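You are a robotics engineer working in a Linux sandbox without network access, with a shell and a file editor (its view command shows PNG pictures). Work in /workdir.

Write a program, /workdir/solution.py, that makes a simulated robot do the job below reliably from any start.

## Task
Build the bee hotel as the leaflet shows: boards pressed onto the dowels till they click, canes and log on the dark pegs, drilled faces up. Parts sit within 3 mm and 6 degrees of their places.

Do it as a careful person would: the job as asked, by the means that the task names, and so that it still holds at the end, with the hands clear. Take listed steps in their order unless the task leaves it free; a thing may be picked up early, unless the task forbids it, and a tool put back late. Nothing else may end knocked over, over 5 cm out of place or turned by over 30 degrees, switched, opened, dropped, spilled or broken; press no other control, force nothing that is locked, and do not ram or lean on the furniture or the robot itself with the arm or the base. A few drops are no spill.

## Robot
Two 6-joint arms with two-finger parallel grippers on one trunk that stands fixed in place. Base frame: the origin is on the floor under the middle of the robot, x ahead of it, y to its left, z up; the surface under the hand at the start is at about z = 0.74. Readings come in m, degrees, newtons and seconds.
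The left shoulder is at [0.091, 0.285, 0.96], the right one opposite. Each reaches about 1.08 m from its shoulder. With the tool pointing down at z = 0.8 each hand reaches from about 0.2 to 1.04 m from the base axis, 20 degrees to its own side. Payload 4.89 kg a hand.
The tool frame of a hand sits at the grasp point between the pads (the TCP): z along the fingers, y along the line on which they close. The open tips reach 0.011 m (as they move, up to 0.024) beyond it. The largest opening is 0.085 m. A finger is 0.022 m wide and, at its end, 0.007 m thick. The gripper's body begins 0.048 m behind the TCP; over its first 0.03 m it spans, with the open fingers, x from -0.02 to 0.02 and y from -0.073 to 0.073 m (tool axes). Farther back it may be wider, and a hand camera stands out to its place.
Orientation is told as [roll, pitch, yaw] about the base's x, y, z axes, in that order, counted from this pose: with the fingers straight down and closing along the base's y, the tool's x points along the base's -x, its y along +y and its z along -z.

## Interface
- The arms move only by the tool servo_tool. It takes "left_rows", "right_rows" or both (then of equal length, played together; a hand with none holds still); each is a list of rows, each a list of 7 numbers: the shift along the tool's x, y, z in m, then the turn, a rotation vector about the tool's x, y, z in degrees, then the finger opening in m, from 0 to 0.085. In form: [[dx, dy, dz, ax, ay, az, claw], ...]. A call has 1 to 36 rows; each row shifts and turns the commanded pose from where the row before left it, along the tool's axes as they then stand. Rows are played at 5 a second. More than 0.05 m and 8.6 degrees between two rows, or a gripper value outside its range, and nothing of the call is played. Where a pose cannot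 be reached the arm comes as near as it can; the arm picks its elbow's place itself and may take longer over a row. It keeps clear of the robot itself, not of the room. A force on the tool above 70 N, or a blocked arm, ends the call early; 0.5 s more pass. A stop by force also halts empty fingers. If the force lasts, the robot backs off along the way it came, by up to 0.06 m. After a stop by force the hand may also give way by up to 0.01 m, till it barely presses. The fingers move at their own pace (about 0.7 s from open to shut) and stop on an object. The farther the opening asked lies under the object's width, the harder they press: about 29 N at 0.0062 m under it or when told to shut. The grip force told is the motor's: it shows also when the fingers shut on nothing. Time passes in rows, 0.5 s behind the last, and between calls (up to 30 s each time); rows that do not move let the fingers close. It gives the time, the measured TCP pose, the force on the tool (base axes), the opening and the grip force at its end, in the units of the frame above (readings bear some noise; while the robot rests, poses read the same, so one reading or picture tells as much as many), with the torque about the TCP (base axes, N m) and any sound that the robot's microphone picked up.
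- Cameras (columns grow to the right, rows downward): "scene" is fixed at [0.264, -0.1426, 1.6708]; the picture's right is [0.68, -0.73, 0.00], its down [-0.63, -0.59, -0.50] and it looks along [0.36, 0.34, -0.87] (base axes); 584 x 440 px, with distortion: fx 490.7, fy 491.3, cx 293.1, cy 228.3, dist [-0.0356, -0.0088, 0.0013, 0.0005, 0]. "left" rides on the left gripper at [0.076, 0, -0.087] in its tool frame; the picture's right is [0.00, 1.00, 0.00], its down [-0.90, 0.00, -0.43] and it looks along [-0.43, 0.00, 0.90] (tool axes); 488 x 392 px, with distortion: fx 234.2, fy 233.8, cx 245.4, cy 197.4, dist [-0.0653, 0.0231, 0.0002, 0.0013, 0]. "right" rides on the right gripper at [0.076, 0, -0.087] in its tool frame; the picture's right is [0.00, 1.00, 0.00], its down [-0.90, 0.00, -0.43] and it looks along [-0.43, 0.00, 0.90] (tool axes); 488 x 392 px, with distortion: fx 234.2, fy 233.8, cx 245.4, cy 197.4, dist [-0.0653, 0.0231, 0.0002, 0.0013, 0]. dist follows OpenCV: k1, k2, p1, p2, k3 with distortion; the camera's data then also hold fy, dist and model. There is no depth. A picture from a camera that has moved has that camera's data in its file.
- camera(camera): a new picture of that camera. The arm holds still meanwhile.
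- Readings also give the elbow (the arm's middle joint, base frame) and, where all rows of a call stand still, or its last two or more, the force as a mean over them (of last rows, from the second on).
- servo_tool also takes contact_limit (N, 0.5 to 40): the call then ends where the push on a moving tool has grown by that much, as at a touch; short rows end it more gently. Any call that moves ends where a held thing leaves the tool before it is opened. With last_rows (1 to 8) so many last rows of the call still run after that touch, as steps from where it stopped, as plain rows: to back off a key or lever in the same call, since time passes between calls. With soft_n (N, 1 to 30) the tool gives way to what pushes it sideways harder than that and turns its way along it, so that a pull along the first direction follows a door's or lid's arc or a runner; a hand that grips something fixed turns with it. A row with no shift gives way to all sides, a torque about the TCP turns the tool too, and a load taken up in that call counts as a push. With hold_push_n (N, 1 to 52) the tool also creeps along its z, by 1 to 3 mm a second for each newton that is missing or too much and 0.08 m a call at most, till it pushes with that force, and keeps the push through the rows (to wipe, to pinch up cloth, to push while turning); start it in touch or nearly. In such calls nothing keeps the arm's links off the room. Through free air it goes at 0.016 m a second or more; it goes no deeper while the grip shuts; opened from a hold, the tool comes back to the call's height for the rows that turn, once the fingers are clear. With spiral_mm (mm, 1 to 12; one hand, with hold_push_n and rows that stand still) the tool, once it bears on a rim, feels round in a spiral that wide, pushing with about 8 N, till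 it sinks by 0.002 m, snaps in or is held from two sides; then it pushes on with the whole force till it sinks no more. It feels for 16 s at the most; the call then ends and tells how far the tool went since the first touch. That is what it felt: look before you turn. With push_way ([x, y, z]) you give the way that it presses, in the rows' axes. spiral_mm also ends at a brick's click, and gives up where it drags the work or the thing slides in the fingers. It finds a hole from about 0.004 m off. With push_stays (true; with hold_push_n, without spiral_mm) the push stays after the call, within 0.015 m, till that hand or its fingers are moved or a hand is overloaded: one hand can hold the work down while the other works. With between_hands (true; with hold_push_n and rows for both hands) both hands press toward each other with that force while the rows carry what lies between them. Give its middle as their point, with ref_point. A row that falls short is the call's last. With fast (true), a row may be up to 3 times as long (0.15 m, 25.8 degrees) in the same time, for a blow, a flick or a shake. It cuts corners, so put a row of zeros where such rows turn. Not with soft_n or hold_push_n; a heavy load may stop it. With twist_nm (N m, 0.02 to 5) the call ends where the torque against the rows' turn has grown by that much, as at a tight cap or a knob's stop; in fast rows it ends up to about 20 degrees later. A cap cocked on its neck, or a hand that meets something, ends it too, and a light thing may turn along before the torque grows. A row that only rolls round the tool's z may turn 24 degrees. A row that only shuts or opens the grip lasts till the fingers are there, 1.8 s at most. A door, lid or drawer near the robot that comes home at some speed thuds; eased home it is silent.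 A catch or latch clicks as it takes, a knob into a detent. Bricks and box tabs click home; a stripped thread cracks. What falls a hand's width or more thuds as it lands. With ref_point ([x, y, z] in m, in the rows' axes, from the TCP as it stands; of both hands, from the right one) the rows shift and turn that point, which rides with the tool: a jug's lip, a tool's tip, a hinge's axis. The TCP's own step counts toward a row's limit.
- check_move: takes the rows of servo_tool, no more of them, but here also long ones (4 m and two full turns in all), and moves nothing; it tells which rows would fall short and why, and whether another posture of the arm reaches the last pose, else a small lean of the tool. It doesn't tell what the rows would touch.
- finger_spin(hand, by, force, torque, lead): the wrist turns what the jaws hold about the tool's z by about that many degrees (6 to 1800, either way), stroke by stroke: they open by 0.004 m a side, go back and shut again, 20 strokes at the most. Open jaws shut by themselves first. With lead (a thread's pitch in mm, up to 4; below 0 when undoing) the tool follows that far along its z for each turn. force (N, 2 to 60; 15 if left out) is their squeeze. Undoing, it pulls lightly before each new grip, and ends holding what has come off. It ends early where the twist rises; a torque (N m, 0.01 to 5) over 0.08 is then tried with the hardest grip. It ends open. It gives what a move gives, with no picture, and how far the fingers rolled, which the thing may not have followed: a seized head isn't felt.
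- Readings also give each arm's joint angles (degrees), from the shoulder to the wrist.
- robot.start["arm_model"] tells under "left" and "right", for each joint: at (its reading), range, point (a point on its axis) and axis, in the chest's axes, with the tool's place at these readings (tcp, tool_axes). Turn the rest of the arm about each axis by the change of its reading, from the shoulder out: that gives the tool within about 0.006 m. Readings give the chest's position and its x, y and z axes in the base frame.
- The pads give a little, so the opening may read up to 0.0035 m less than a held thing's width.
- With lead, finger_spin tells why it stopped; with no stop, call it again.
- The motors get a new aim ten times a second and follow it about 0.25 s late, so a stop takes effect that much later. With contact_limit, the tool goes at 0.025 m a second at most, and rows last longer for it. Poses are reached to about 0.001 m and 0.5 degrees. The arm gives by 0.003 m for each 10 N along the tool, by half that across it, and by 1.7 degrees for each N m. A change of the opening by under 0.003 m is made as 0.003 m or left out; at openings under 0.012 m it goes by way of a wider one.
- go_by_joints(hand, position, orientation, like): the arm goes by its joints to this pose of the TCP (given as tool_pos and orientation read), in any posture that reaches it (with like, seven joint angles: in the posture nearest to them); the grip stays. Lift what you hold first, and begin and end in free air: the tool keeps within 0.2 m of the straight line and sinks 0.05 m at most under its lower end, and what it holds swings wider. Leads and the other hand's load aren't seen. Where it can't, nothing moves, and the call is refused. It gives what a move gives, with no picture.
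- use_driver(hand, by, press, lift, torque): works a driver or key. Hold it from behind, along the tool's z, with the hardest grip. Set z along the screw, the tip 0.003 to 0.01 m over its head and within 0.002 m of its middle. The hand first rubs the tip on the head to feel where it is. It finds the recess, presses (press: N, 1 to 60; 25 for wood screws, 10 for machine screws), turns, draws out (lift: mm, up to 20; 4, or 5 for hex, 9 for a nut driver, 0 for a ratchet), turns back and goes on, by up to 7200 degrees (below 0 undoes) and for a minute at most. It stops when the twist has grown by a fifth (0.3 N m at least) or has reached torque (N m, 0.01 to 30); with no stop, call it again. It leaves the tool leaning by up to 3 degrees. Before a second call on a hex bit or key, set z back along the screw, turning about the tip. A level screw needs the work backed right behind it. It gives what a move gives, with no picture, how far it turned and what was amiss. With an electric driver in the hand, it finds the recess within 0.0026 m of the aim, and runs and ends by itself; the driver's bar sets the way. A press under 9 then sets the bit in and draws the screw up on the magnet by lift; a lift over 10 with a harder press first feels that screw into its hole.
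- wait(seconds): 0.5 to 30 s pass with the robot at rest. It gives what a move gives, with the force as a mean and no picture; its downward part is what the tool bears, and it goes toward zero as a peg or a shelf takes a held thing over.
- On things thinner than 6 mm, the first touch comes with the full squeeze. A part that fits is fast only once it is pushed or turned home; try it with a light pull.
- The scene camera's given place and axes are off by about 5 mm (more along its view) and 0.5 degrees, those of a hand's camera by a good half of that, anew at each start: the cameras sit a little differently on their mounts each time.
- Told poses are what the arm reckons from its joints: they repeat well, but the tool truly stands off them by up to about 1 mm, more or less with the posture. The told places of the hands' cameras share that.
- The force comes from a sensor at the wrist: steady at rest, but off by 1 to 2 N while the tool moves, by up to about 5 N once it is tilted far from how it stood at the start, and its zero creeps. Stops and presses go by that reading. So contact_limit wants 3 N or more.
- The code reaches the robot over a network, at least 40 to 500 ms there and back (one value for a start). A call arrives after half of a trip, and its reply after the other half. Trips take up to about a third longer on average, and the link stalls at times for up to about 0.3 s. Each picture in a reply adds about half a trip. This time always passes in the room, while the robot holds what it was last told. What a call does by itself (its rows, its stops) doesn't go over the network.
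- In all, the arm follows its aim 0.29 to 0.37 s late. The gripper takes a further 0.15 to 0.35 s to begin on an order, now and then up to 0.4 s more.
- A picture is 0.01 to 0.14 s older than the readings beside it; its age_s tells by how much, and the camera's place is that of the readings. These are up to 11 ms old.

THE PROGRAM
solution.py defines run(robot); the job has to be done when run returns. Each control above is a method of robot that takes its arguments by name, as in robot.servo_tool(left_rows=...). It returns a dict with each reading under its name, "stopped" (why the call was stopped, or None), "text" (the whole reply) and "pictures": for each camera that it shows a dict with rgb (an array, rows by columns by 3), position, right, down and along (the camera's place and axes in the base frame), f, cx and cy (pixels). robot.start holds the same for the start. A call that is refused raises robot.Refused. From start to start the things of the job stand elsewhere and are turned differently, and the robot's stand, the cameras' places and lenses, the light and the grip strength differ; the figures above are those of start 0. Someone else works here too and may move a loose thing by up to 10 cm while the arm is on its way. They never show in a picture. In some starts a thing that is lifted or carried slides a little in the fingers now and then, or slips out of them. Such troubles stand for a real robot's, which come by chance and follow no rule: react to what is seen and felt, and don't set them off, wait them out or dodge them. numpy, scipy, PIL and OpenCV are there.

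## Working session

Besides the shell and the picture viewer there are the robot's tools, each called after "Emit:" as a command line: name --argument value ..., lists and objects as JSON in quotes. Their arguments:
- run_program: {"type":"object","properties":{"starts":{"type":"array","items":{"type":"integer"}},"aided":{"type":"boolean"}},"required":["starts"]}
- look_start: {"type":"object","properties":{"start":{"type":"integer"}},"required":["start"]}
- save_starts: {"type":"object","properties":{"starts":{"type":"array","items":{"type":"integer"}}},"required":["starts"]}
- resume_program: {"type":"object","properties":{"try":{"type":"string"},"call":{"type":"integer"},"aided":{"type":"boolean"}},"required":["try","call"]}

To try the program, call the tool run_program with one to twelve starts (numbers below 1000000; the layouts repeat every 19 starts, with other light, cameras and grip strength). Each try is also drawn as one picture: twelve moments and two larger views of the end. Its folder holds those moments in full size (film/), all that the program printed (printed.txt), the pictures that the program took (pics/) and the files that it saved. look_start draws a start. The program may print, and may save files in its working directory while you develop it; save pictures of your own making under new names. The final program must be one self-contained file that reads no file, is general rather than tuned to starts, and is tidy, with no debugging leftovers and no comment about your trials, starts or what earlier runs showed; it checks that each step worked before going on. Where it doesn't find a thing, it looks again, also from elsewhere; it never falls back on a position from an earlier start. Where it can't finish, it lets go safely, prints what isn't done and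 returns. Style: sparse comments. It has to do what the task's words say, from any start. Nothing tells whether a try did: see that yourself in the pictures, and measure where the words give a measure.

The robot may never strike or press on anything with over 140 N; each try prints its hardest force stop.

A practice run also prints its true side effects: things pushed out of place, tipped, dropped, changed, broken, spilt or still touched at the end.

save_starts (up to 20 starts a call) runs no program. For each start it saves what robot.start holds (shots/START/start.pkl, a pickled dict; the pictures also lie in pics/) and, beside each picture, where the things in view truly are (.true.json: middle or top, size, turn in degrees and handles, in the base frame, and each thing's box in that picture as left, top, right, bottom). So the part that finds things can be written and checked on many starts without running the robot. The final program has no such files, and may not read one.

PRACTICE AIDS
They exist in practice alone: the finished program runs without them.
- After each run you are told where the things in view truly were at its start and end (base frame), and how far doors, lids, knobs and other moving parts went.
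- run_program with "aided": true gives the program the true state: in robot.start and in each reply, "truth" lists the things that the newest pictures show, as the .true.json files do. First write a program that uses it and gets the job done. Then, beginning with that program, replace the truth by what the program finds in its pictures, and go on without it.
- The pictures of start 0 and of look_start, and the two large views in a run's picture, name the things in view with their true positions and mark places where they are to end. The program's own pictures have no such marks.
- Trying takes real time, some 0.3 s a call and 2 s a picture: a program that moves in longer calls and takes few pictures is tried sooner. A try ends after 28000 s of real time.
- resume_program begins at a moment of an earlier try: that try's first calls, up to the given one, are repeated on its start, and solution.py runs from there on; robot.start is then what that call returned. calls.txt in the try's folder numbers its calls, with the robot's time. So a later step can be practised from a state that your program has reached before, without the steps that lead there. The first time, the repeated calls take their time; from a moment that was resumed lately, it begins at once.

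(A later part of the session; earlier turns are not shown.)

```bash
cd /workdir && cat src/e_job.py
```

```text
# ---------------------------------------------------------------- the job

TRIES = 10
SHOVE = 0.03
FLOOR_FACE = -78.5
LOOKOUTS = {
    "right": ((0.6, -0.02, 0, 0), (0.8, -0.02, 0, 0), (0.8, -0.24, 0, 0), (0.6, -0.24, 0, 0)),
    "left": ((0.58, 0.42, 60, 10), (0.78, 0.42, 60, 10), (0.8, 0.34, 0, 0), (0.8, 0.12, 0, 0), (0.6, 0.12, 0, 0), (0.6, 0.34, 0, 0)),
}

Grasp = collections.namedtuple("Grasp", "cost arm thing spin grip slack")


def levelled(T, like):
    """The pose like, moved and turned on the level as far as T is."""
    R = turn("z", heading((T[:3, :3] @ like[:3, :3].T)[:, 0]))
    return pose((*T[:2, 3], like[2, 3]), R @ like[:3, :3])


class Job:
    def __init__(self, robot):
        self.left, self.right = Arm(robot, "left"), Arm(robot, "right")
        self.busy, self.hotel, self.bench = self.left, None, None
        self.loose, self.fallen, self.fresh, self.racks, self.built = [], [], [], [], []
        self.missed, self.inserting, self.unsure = [], False, False
        self.rounds = itertools.cycle(((0, 0), (0.05, 30), (-0.05, -30)))

    @property
    def things(self):
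        return self.loose + [self.hotel]

    def missing(self):
        at_hand = self.loose + [arm.load for arm in (self.left, self.right) if arm.load]
        return collections.Counter(s.kind for s in STEPS[len(self.built):]) - collections.Counter(t.kind for t in at_hand)

    # ------------------------------------------------------------ getting about

    def travel(self, arm, T):
        """Goes up, over everything and down to T, with the other arm and the leaflet out of the way."""
        other = self.right if arm is self.left else self.left
        if np.linalg.norm(other.T[:3, 3] - other.rest[:3, 3]) > 0.02:
            other.fly(other.rest)
        self.busy = arm
        arm.fly(arm.above(T))
        if arm.T[2, 3] > T[2, 3] + 3 * MM:
            arm.lower(T)

    def clears(self, arm, T, width=85):
        return self.bench.clears(apply(T, gripper(width, True).wire), 5 * MM) and self.bench.clears(np.vstack(arm.posture(T)[3:]), 0.06)

    def views(self, arm, poses):
        arm.claw = arm.claw if arm.load else OPEN
        return [self.travel(arm, T) or arm.look() for T in poses]

    def around(self, P, distance, sides, arm=None):
        """Views of a point from several sides (yaw, lean), by default with the hand that gets most of them."""
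        options = []
        for a in [arm] if arm else (self.left, self.right):
            poses = [a.viewpoint(P, yaw, distance, lean) for yaw, lean in sides]
            poses = [T for T in poses if T is not None and self.clears(a, T)]
            options.append((len(poses) + 0.5 * a.side * np.sign(P[1] + 0.05), a, poses))
        return self.views(*max(options, key=lambda o: o[0])[1:])

    # ------------------------------------------------------------ finding things

    def look_over(self):
        """Views of the whole bench by the left and by the right hand, from other places than last time."""
        shift, yaw = next(self.rounds)
        right, left = [
            self.views(arm, [pose((x - abs(shift), y - shift, 1.05), facing(yaw + a, lean)) for x, y, a, lean in LOOKOUTS[arm.name]])
            for arm in (self.right, self.left)
        ]
        self.bench = Bench(left + right)
        return left, right

    def first_survey(self):
        for _ in range(3):
            self.hotel = None
            self.left.fix[:] = np.eye(4)
            left, right = self.look_over()
            if self.find_hotel(left, BENCH):
                close = self.around(self.hotel.T[:3, 3], 0.25, ((-75, 0), (0, -12), (0, 15), (90, 0)), self.left)
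                if self.calibrate(self.left, left, close, RESTING):
                    break
        else:
            raise Trouble("the back board is not to be seen")
        self.calibrate(self.right, right, [], RESTING / 1000)
        self.bench = Bench(left + right)
        for kind, count in self.missing().items():
            self.loose += detect(kind, count, left + right, self.things)
        for thing in self.loose:
            if thing.kind == "cane" or thing.kind in DOWEL_SPAN:
                self.racks.append(Thing("stand" if thing.kind == "cane" else "rack", thing.T))
        self.take_stock(left + right, BENCH)

    def survey(self):
        left, right = self.look_over()
        self.find_hotel(left + right, BENCH)
        self.take_stock(left + right, BENCH)

    def find_hotel(self, views, area):
        """Finds the hotel by its red ridge post and its outline."""
        last = self.hotel or Thing("back", pose((TABLE + PLATE) * UP))
        poses = [T for _, T in candidates(last, TOPS["roof"], views, area, 5)] + [last.T] * bool(self.hotel)
        fits = [fit(Thing("back", T, shape=last.shape), views, reaches=(6, 4, 3, 2)) for T in poses]
        note("find_hotel", [round(r[1], 2) for r in fits])  #dev
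        T, share = max(fits, key=lambda f: f[1], default=(None, 0))
        if share > 0.55:
            self.hotel = Thing("back", levelled(T, last.T), shape=last.shape)
        return share > 0.55

    def calibrate(self, arm, far, close, free):
        """Corrects the pose of a hand's camera on the back board."""
        fits = [(0.6, self.hotel.T, np.eye(4))]
        for x, y in itertools.product((0, -5, 5), repeat=2):
            arm.fix[:] = pose((x * MM, y * MM, 0))
            board = Thing("back", fit(self.hotel, far, free=free, reaches=(8, 6, 4))[0])
            T, share = fit(board, far + close, free=free, reaches=(8, 6, 4, 3, 2, 1.5), calibrate=True)
            note("calibrate", arm.name, show(T), share, tshow(arm.fix))  #dev
            fits.append((share, T, arm.fix.copy()))
            if share > 0.82:
                break
        share, T, arm.fix[:] = max(fits, key=lambda f: f[0])
        self.hotel.T = levelled(T, self.hotel.T)
        return share > 0.6

    def sight_hotel(self, view, step=None):
        """Takes the hotel's pose from a view of the left hand. Returns whether it still stands about where it stood."""
        newest = [Thing(step.kind, self.hotel.T @ step.place)] if step else []
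        T, share = refit(self.hotel, [view], self.loose + newest)
        note("hotel", show(T), share)  #dev
        if share < 0.55:
            middle = self.hotel.T[:3, 3]
            views = self.around(middle, 0.33, ((-45, 0), (0, 0), (45, 0)), self.left)
            if not views or not self.find_hotel(views, middle[:2] + [[-0.26], [0.26]]):
                raise Trouble("the hotel is not where it was")
            return False
        moved = apart(self.hotel.shape, self.hotel.T, T)
        self.hotel.T = levelled(T, self.hotel.T)
        return moved < 4 * MM

    def take_stock(self, views, area):
        """Checks the loose parts against the views, and follows up in an area what looks like a missing one."""
        for thing in list(self.loose):
            blockers = [(t.shape, t.T) for t in self.things if t is not thing]
            clear = [view for view in views if view.sees(apply(thing.T, thing.shape.wire), blockers).mean() > 0.7]
            if len(clear) > 1:
                T, share = refit(thing, clear, self.things)
                note("stock", thing.kind, show(T), share)  #dev
                thing.T = levelled(T, thing.T)
                if share < 0.45:
                    self.loose.remove(thing)
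        for kind in self.missing():
            tried = []
            for thing, share in strays(kind, views, self.things, area):
                note("stray", kind, show(thing.T), share, true_load(None, thing))  #dev
                new = thing.possible(self.things) and all(np.linalg.norm(thing.middle - P) > 0.02 for P in tried)
                if new and share > 0.45 and self.missing()[kind] and len(tried) < 3:
                    tried.append(thing.middle)
                    self.examine(thing)

    def examine(self, thing):
        """Looks at a part from all sides. If it is there, tells its drilled face and adds it to the loose ones."""
        kind, near = thing.kind, thing.middle
        views = self.around(near, 0.24, ((-90, 25), (-30, 20), (30, 20), (90, 25)))
        if len(views) < 2:
            return False
        T, share = settle(thing, views, self.things)
        if share < 0.85:
            fits = [(t.T, s) for t, s in strays(kind, views, self.things, near[:2] + [[-0.08], [0.08]])]
            T, share = max([(T, share)] + fits, key=lambda f: f[1])
        options = [Thing(kind, T @ flip) for flip in flips(kind)]
        verdicts = np.array([0.01 * t.T[2, 2] + (kind != "cane" and drilled(t, views, self.things)) for t in options])
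        if kind != "cane" and share > 0.6 and np.sort(verdicts)[-2] > verdicts.max() - 0.1:
            behind = self.around(near, 0.24, ((-145, 20), (145, 20)))
            verdicts += [drilled(t, behind, self.things) for t in options]
        thing = Thing(kind, laid(options[np.argmax(verdicts)]))
        note("examine", kind, show(thing.T), share, np.round(verdicts, 2), "tilt", angle(thing.T[:3, 2], UP), "tint", tint(thing, views, self.things), thing.possible(self.things), true_load(None, thing))  #dev
        found = share > 0.6 and thing.possible(self.things) and tint(thing, views, self.things) > 0.4
        if found:
            for group in (self.loose, self.fallen, self.fresh):
                group.append(thing)
            self.racks = [r for r in self.racks if thing.upright or np.mean(r.distances(thing.core) < 0) < 0.1]
        return found

    def follow(self, thing):
        if not self.examine(thing):
            raise Trouble(f"the {thing.kind} is not where it was left")

    def search(self, near):
        """Looks for what is missing: round a point, then all over the bench."""
        P = np.r_[near[:2], TABLE + 0.03]
        views = self.around(P, 0.34, ((-70, 10), (0, -15), (0, 15), (70, 10)))
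        if len(views) > 1:
            self.take_stock(views, P[:2] + [[-0.18], [0.18]])
        if self.missing():
            self.survey()

    def bare_spots(self, near, room):
        """Spots of bare table, the better first: near a point, with that much room, and back from the table's edge."""
        spots = self.bench.cells[::10, ::10].reshape(-1, 3)
        rooms = self.bench.room(spots)
        for thing in self.things:
            rooms = np.minimum(rooms, thing.distances(spots))
        costs = np.linalg.norm(spots - near, axis=1) - 10 * np.minimum(rooms, room) + 2 * (self.bench.front + 0.14 - spots[:, 0]).clip(0)
        order = np.argsort(costs)
        return spots[order[rooms[order] > 0.025]]

    def gauge_load(self, step):
        """Measures the left hand's load on the way to the hotel, turned as it is to go in, with bare table behind it."""
        arm = self.left
        self.orient(step)
        T = arm.above(self.goal(step))
        eye, foot = (T @ MOUNT)[:3, 3], (T @ arm.load.H)[:3, 3]
        behind = eye + (foot - eye) * (eye[2] - TABLE) / (eye[2] - foot[2])
        poses = (shifted(T, P - behind) for P in self.bare_spots(behind + (arm.T - T)[:3, 3] * [0.3, 0.3, 0], 0.05))
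        self.travel(arm, next((W for W in poses if self.bench.front + 0.07 < W[0, 3] < LANE and arm.reaches(W) and self.clears(arm, W)), T))
        arm.gauge(arm.look())
        if (SIZE[step.kind][2] * MM - apply(inv(arm.load.H), tip(arm.opening) * UP)[2]) < 7 * MM:
            raise Slid(f"the {step.kind} has slid too far in the fingers")

    # ------------------------------------------------------------ fetching

    def cost(self, arm, T, width, thing=None, slack=18):
        """How awkward a grasp pose is; inf where it is out of reach or the hand has no room."""
        top, opening = raised(T, 0.135), min(width + slack, 85)
        if not (over_table(T, width) and arm.reaches(T, top) and self.clears(arm, T, opening)):
            return np.inf
        hand, room = gripper(opening, True), 0.008
        for t in self.things + self.racks:
            if t is not thing and room > 1.5 * MM and np.linalg.norm(t.middle - T[:3, 3]) < 0.25:
                room = min(room, gap(hand, T, t.shape, t.T, room))
        if room <= 1.5 * MM:
            return np.inf
        P = apply(T, hand.wire)
        risk = np.mean((self.bench.room(P) < 0) & (P[:, 2] < TABLE + 0.06))
        missed = sum(apart(hand, T, M) < 0.04 for M in self.missed)
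        spare, _, roll = arm.posture(top)[:3]
        lean = angle(T[:3, 2], -UP)
        return abs(roll) / 120 + lean / 40 + (lean / 40) ** 2 + (0.008 - room) * 300 + max(0.04 - spare, 0) * 20 + 10 * risk + 3 * missed

    def grasps(self, things, arms, grips):
        """Workable grasps out of grips with their costs, the best first."""
        options, found = [], []
        for thing in things:
            spins = [f @ s for f in (flips("cane") if thing.kind == "cane" else [np.eye(4)]) for s in turns(thing.kind)]
            for spin, (grip, cost) in itertools.product(spins, grips):
                _, across, down = (thing.T @ spin)[2, :3] @ grip[:3, :3]
                if down < -0.65 and abs(across) < (0.3 if thing.kind in ROUND else 0.75):
                    options.append((cost + 3 * abs(across), 3 + 3 * down, thing, spin, grip))
        for cost, leaning, thing, spin, grip in sorted(options, key=lambda o: o[0] + o[1]):
            if found and cost + leaning > min(g.cost for g in found):
                break
            for arm in arms:
                for slack, extra in ((18, 0), (9, 3)):
                    total = cost + extra + self.cost(arm, thing.T @ spin @ grip, breadth(thing.kind, grip), thing, slack)
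                    if np.isfinite(total):
                        found.append(Grasp(total, arm, thing, spin, grip, slack))
                        break
        return sorted(found, key=lambda g: g.cost)

    def pick(self, grasp):
        _, arm, thing, spin, grip, slack = grasp
        width = breadth(thing.kind, grip)
        arm.claw = min((width + slack) * MM, OPEN)
        self.missed.append(thing.T @ spin @ grip)
        self.travel(arm, arm.above(self.missed[-1] @ pose((0, 0, -0.03))))
        self.loose.remove(thing)
        if thing.upright:
            T, share = refit(thing, [arm.look()], self.things)
            note("pick", arm.name, thing.kind, show(T), share, tshow(inv(thing.T) @ T))  #dev
            if share < 0.48 or np.linalg.norm(T[:3, 3] - thing.T[:3, 3]) > 0.01:
                raise Trouble(f"the {thing.kind} is not where it was")
            thing.T = levelled(T, thing.T)
        T = thing.T @ spin @ grip
        note("grasp", arm.name, thing.kind, show(T @ pose(R=DOWN)), width, grasp.cost)  #dev
        arm.go(arm.above(T @ pose((0, 0, -0.03))))
        if angle(T[:3, 2], -UP) > 2:
            arm.lower(T @ pose((0, 0, -0.03)))
        arm.lower(T)
        self.fresh, tare = [], arm.force[2]
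        arm.seize(thing.kind, grip, T)
        note("weight", thing.kind, thing.upright, tare - arm.force[2])  #dev
        if thing.upright and thing.kind in DOWEL_SPAN and tare - arm.force[2] > 2.6:
< truncated lines 287-444 >
..."
        way = self.way_out(thing)
        lying = thing.kind in DOWEL_SPAN and apply(thing.T, thing.shape.corners)[:, 2].max() < TABLE + 0.014
        self.loose.remove(thing)
        self.slide(thing, way if lying and len(way) < 11 else way[: np.clip(len(way) - 7, 3, 25 if lying and thing.kind == "roof" else 9)])
        for y in self.ledges:
            if lying and np.linalg.norm(thing.middle[:2] - (self.bench.front + 0.018, y)) < 5 * MM:
                arm, before, T = self.ledges.pop(y)
                note("ledge", arm.name, show(T), true_load(None, thing))  #dev
                arm.claw, self.unsure = 0.04, True
                self.travel(arm, before)
                arm.lower(T)
                arm.seize(thing.kind, inv(thing.T) @ T, T)
                arm.go(arm.above(arm.T))
                return self.set_down(arm)
        self.follow(thing)

    def draw_near(self):
        """Draws the hotel toward the left arm by what that lacks to reach over all its places."""
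        arm = self.left
        lack = 0.02 - min(arm.posture(flat(*(self.hotel.T @ s.place)[:2, 3], CLEAR) @ hold(s.kind, s.depth)).spare for s in STEPS[len(self.built):])
        if lack > 0.012:
            P = apply(self.hotel.T, (0.01, -0.05, 0))
            ways = [turn("z", a) @ unit((arm.base - P) * [1, 1, 0]) * 1.2 * lack / np.cos(np.radians(a)) for a in (0, 20, -20, 40, -40)]
            way = max(ways, key=lambda v: min(gap(self.hotel.shape, shifted(self.hotel.T, v), t.shape, t.T, 0.01) for t in self.loose + self.racks))
            self.slide(self.hotel, [P[:2], (P + way)[:2]])
            self.sight_hotel(*self.around(self.hotel.T[:3, 3], 0.25, ((0, 0),), arm))

    def plan(self, step, things):
        """Whether a part can be taken as it is to go in, and grasps: for that, else to bring it near, else to stand it up."""
        kind, standing = step.kind, [t for t in things if t.upright]
        flip = min((0, 180), key=lambda a: abs(self.left.posture(self.hotel.T @ step.place @ flat(0, 0, 0, a) @ hold(kind, 20)).roll))
        grasps = self.grasps(standing, [self.left], [(hold(kind, step.depth, -step.along if flip else step.along), 0)])
        if grasps or not things:
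            return True, grasps
        for leans in ((0,), (-15, 15), (-30, 30), (-45, 45)):
            grasps = grasps or self.grasps(standing, [self.left, self.right], [(hold(kind, 28, 0, lean), 0) for lean in leans])
        return False, grasps or self.grasps(things, [self.left, self.right], all_grips(kind))

    def fetch(self, step):
        """Gets a part for the step into the left hand, a fallen one first, by way of the table where that is needed."""
        for _ in range(2 * TRIES):
            for thing in [t for t in self.loose if t.kind == step.kind and not t.upright and t not in self.fresh]:
                self.loose.remove(thing)
                self.follow(thing)
            things = [t for t in self.loose if t.kind == step.kind]
            if not things:
                raise Trouble(f"no {step.kind} is to be seen")
            fallen = [t for t in things if t in self.fallen]
            direct, grasps = self.plan(step, fallen)
            if not grasps and any(map(self.shove, fallen)):
                continue
            if not grasps and all(t.gap(self.hotel) > 0.01 for t in fallen):
                direct, grasps = self.plan(step, things)
            if not grasps:
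                self.draw_out((fallen + things)[0])
                continue
            self.unsure = not grasps[0].thing.upright
            self.pick(grasps[0])
            if direct:
                return self.gauge_load(step)
            self.set_down(grasps[0].arm)
        raise Trouble(f"the {step.kind} could not be brought near")

    # ------------------------------------------------------------ building

    def orient(self, step):
        """Settles which way round the left hand's load goes in."""
        arm, half = self.left, flat(0, 0, 0, 180)
        poses = self.goal(step), self.goal(step, change=step.place @ half @ inv(step.place))
        kept, turned = (T[:3, 3] @ self.hotel.T[:3, 1] if step.along else abs(arm.posture(T).roll) for T in poses)
        if turned < kept:
            arm.load = arm.load._replace(H=arm.load.H @ half, grip=half @ arm.load.grip)

    def goal(self, step, height=0.0, aside=0.0, change=np.eye(4)):
        """The left tool's pose with its load that high over its place."""
        return self.hotel.T @ pose(aside * step.aside + height * UP) @ change @ step.place @ inv(self.left.load.H)

    def height(self):
        """How high the left hand's load is over the back board."""
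        return (self.left.T @ self.left.load.H)[2, 3] - self.hotel.T[2, 3]

    def approach(self, step, height):
        """Brings the load down to that height beside its place, looking at it and at the hotel on the way."""
        arm, gauged = self.left, 0
        for _ in range(TRIES):
            self.travel(arm, arm.above(self.goal(step, 0, 1)))
            for low in (False, True):
                if low:
                    arm.go(arm.above(self.goal(step, 0, 1)))
                    arm.lower(self.goal(step, height, 1))
                view = arm.look()
                if gauged < 2 and arm.gauge(view, anew=False):
                    note("SLID")  #dev
                    self.gauge_load(step)
                    gauged += 1
                    break
                if not self.sight_hotel(view):
                    break
            else:
                return
        raise Trouble("the hotel does not stand still")

    def tip_in(self, step):
        """Dips one lower edge of a block into the frame, sets it against the floor board and rights the block."""
        arm, first = self.left, step.place[0, 3] < 0

        def tipped(x, y, z, degrees):
            edge = pose(np.array([x, FLOOR_FACE + y, z]) * MM, turn("x", degrees))
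            return self.goal(step, change=edge @ pose((0, 0.0235 - step.place[1, 3], 0)))

        x = 3 if first else -1.5
        arm.go(tipped(3, 3, 75, 7), pace=0.008)
        arm.align(tipped(x, 3, 73, 7), arm.load.H[:3, 3])
        arm.go(tipped(x, 3, 66, 7), pace=0.004, contact_limit=6)
        arm.go(*[tipped(x, -0.5 - k / 2, 66, 7 - 1.75 * k) for k in range(5)], pace=0.004)
        note("tipped", arm.force)  #dev
        arm.go(tipped(x, -2.5, 50, 0), pace=0.004, contact_limit=8)
        arm.go(tipped(-1.5 if first else -1, -2, 30, 0), pace=0.004, contact_limit=8)

    def insert(self, step):
        """Sets the load in its place, or lets it sink there from where the fingers run out of room.

        Returns whether it was felt to reach the back board.
        """
        arm = self.left
        slant = step.place @ pose(R=turn("x", step.slant)) @ inv(step.place)
        hand = gripper(arm.load.width + 5, True)
        free = next(z for z in np.arange(0, 0.06, MM) if gap(hand, self.goal(step, z), self.hotel.shape, self.hotel.T) > 0.9 * MM)
        entry = 0.076 if step.kind == "block" else max(free, PIN + 0.005)
        self.approach(step, entry + 0.002)
        end, enough = free or -0.004, max(free + 0.003, 0.008)
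        if step.kind == "block":
            self.tip_in(step)
        else:
            if step.slant:
                arm.go(self.goal(step, entry, change=slant), pace=0.01)
                entry, end, enough = PIN + 0.004, 0.004, 0.012
            arm.align(self.goal(step, entry, change=slant), arm.load.H[:3, 3])
            note("aligned", tshow(inv(self.goal(step, entry, change=slant) @ arm.load.H) @ arm.T @ arm.load.H), "free", free)  #dev
        arm.feel(self.height() - end, 4 if step.slant else 6)
        note("felt", 1, self.height() * 1000, arm.force)  #dev
        if self.height() > enough:
            arm.push(10, spiral_mm=3, push_way=(-arm.T[2, :3]).tolist())
            note("spiral", self.height() * 1000, arm.force)  #dev
        if self.height() > enough:
            arm.feel(self.height() - end, 8)
        if self.height() > enough:
            raise Trouble(f"the {step.kind} does not go in")
        arm.release(0.003 if step.slant else 0.005)
        arm.move(arm.T @ pose((0, 0, -(step.depth + 5) * MM)), pace=0.008)
        if step.slant:
            self.square_up(step)
        return free < 2 * MM

    def fingers_at(self, place, x, y, z, opening=0, degrees=0):
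        """The left tool's pose with the finger tips at that point (mm) of a place's frame."""
        T = self.hotel.T @ place @ pose(np.array([x, y, z]) * MM + tip(opening * MM) * UP)
        return min((T @ flat(0, 0, 0, degrees + a) @ pose(R=DOWN) for a in (0, 180)), key=lambda T: abs(self.left.posture(T).roll))

    def square_up(self, step):
        """Rights a board that leans on its dowels by clamping it against the row of canes."""
        arm, side = self.left, np.sign(step.aside[1])
        width = 43 if side > 0 else 30
        arm.move(raised(arm.T, 0.02), pace=0.01)
        arm.claw = OPEN
        arm.go(self.fingers_at(step.place, 0, (5 - width / 2) * side, 112, 85))
        arm.lower(self.fingers_at(step.place, 0, (5 - width / 2) * side, 58, 85))
        arm.grip((width - 2) * MM)
        arm.grip((width + 14) * MM)
        arm.go(raised(arm.T, 0.06), pace=0.02)
        self.sight_hotel(arm.look(), step)

    def touch(self, step):
        """Sets the shut fingers on the part's top. Returns the tool's pose for a part that is home."""
        arm = self.left
        options = [self.fingers_at(step.place, 0, y, SIZE[step.kind][2], 0, a) for y in (0, -6, 6) for a in (0, 90)]
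        T = next((T for T in options if gap(gripper(0, True), T, self.hotel.shape, self.hotel.T) > 1.5 * MM), options[0])
        arm.grip(0)
        arm.go(raised(T, max(arm.T[2, 3] - T[2, 3], 0.022)))
        if not arm.feel(arm.T[2, 3] - T[2, 3] + 0.005):
            raise Trouble(f"the {step.kind} is not felt in its place")
        note("press touch", (arm.T[2, 3] - T[2, 3]) * 1000)  #dev
        return T

    def press(self, step):
        """Presses a board till it clicks, any other part lightly, and feels whether it is home."""
        arm = self.left
        T = self.touch(step)
        if step.slant and arm.T[2, 3] - T[2, 3] > 0.005:
            self.square_up(step)
            T = self.touch(step)
        if arm.T[2, 3] - T[2, 3] > 0.009:
            raise Trouble(f"the {step.kind} stands too high")
        for force in (28, 40) if step.kind in DOWEL_SPAN else (10,) if arm.T[2, 3] - T[2, 3] > MM else ():
            arm.push(force)
            note("pressed", force, (arm.T[2, 3] - T[2, 3]) * 1000, arm.snaps)  #dev
            if arm.snaps:
                break
        proud = arm.T[2, 3] - T[2, 3]
        arm.move(raised(arm.T, 0.03), pace=0.01)
        if proud > 2 * MM or step.kind in DOWEL_SPAN and not arm.snaps and proud > 0.5 * MM:
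            raise Trouble(f"the {step.kind} is not home")

    def seated(self, step):
        """Looks whether the step's part stands in its place."""
        arm = self.left
        for yaw in (None, -30, 30):
            T = arm.above(arm.T) if yaw is None else arm.viewpoint(self.hotel.T[:3, 3] + 0.07 * UP, yaw, 0.17)
            if T is None:
                continue
            views = self.views(arm, [T])
            if not self.sight_hotel(views[0], step):
                continue
            thing = Thing(step.kind, self.hotel.T @ step.place, TABLE + PLATE)
            T, share = fit(thing, views, [self.hotel], SEATED, thing.T)
            note("seated", tshow(inv(thing.T) @ T), share, apart(thing.shape, thing.T, T) * 1000, true_load(arm, thing))  #dev
            if share > 0.62 and apart(thing.shape, thing.T, T) < 4 * MM:
                return True
        return False

    def recover(self, step, trouble):
        """Gets the hand clear and empty and finds what is missing. Returns whether the step's part is in its place."""
        arm = self.busy
        near = arm.T[:3, 3]
        if not arm.load and arm.opening < 0.08:
            arm.grip(max(arm.opening + 0.004, 0.016))
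        if arm.load:
            arm.move(raised(arm.T, 0.03), pace=0.008)
        arm.withdraw(0 if arm.load else 0.05)
        if arm.load:
            if not self.inserting and not isinstance(trouble, Slid):
                self.survey()
            self.inserting, self.unsure = False, True
            self.unload(arm)
            return False
        if self.inserting and self.seated(step):
            return True
        place = Thing(step.kind, self.hotel.T @ step.place)
        if not (self.inserting and self.examine(place)):
            self.search(near)
        for thing in self.loose:
            if self.inserting and thing.kind == step.kind and thing.T[2, 2] > 0.998 and np.linalg.norm(thing.middle - place.middle) < 4 * MM:
                self.loose.remove(thing)
                return True
        self.inserting = False
        return False

    def carry_out(self, step):
        trouble, self.inserting = None, False
        for _ in range(TRIES):
            try:
                if trouble and self.recover(step, trouble):
                    self.press(step)
                else:
                    self.draw_near()
                    self.fetch(step)
                    self.inserting, self.left.snaps = True, 0
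                    if not self.insert(step) or step.kind in DOWEL_SPAN:
                        self.press(step)
                    if not self.seated(step):
                        raise Trouble(f"the {step.kind} is not seen in its place")
                self.hotel.shape = self.hotel.shape.joined(SHAPES[step.kind], step.place)
                self.built.append(step)
                return
            except Exception as error:
                trouble = error
                import traceback; isinstance(error, Trouble) or note(traceback.format_exc())  #dev
                print(f"part {len(self.built) + 1}: {trouble}")
                note("TROUBLE", trouble)  #dev
                stop_here()  #dev
        raise trouble

    def build(self):
        if self.hotel is None:  #dev
            self.first_survey()  #dedent
        for step in STEPS[len(self.built):]:
            checkpoint(self)  #dev
            self.carry_out(step)

    def finish(self):
        """Puts down what is still held and takes the hands away."""
        for arm in (self.left, self.right):
                if arm.load:
                    self.unload(arm)
            with contextlib.suppress(Trouble, arm.robot.Refused):
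                arm.fly(arm.rest)


def run(robot):
    robot = Spy(robot)  #dev
    job = Job(robot)
    restore(job)  #dev
    try:
        job.build()
    except Exception as error:
        import traceback; traceback.print_exc(); note(traceback.format_exc())  #dev
        print(f"Stopped: {error}. Not built in:", ", ".join(step.kind for step in STEPS[len(job.built):]))
    else:
        print("The bee hotel is built.")
    job.finish()
```

```bash
cd /workdir && cp solution.py tmp/clean_046.py
```

```text
(no output)
```

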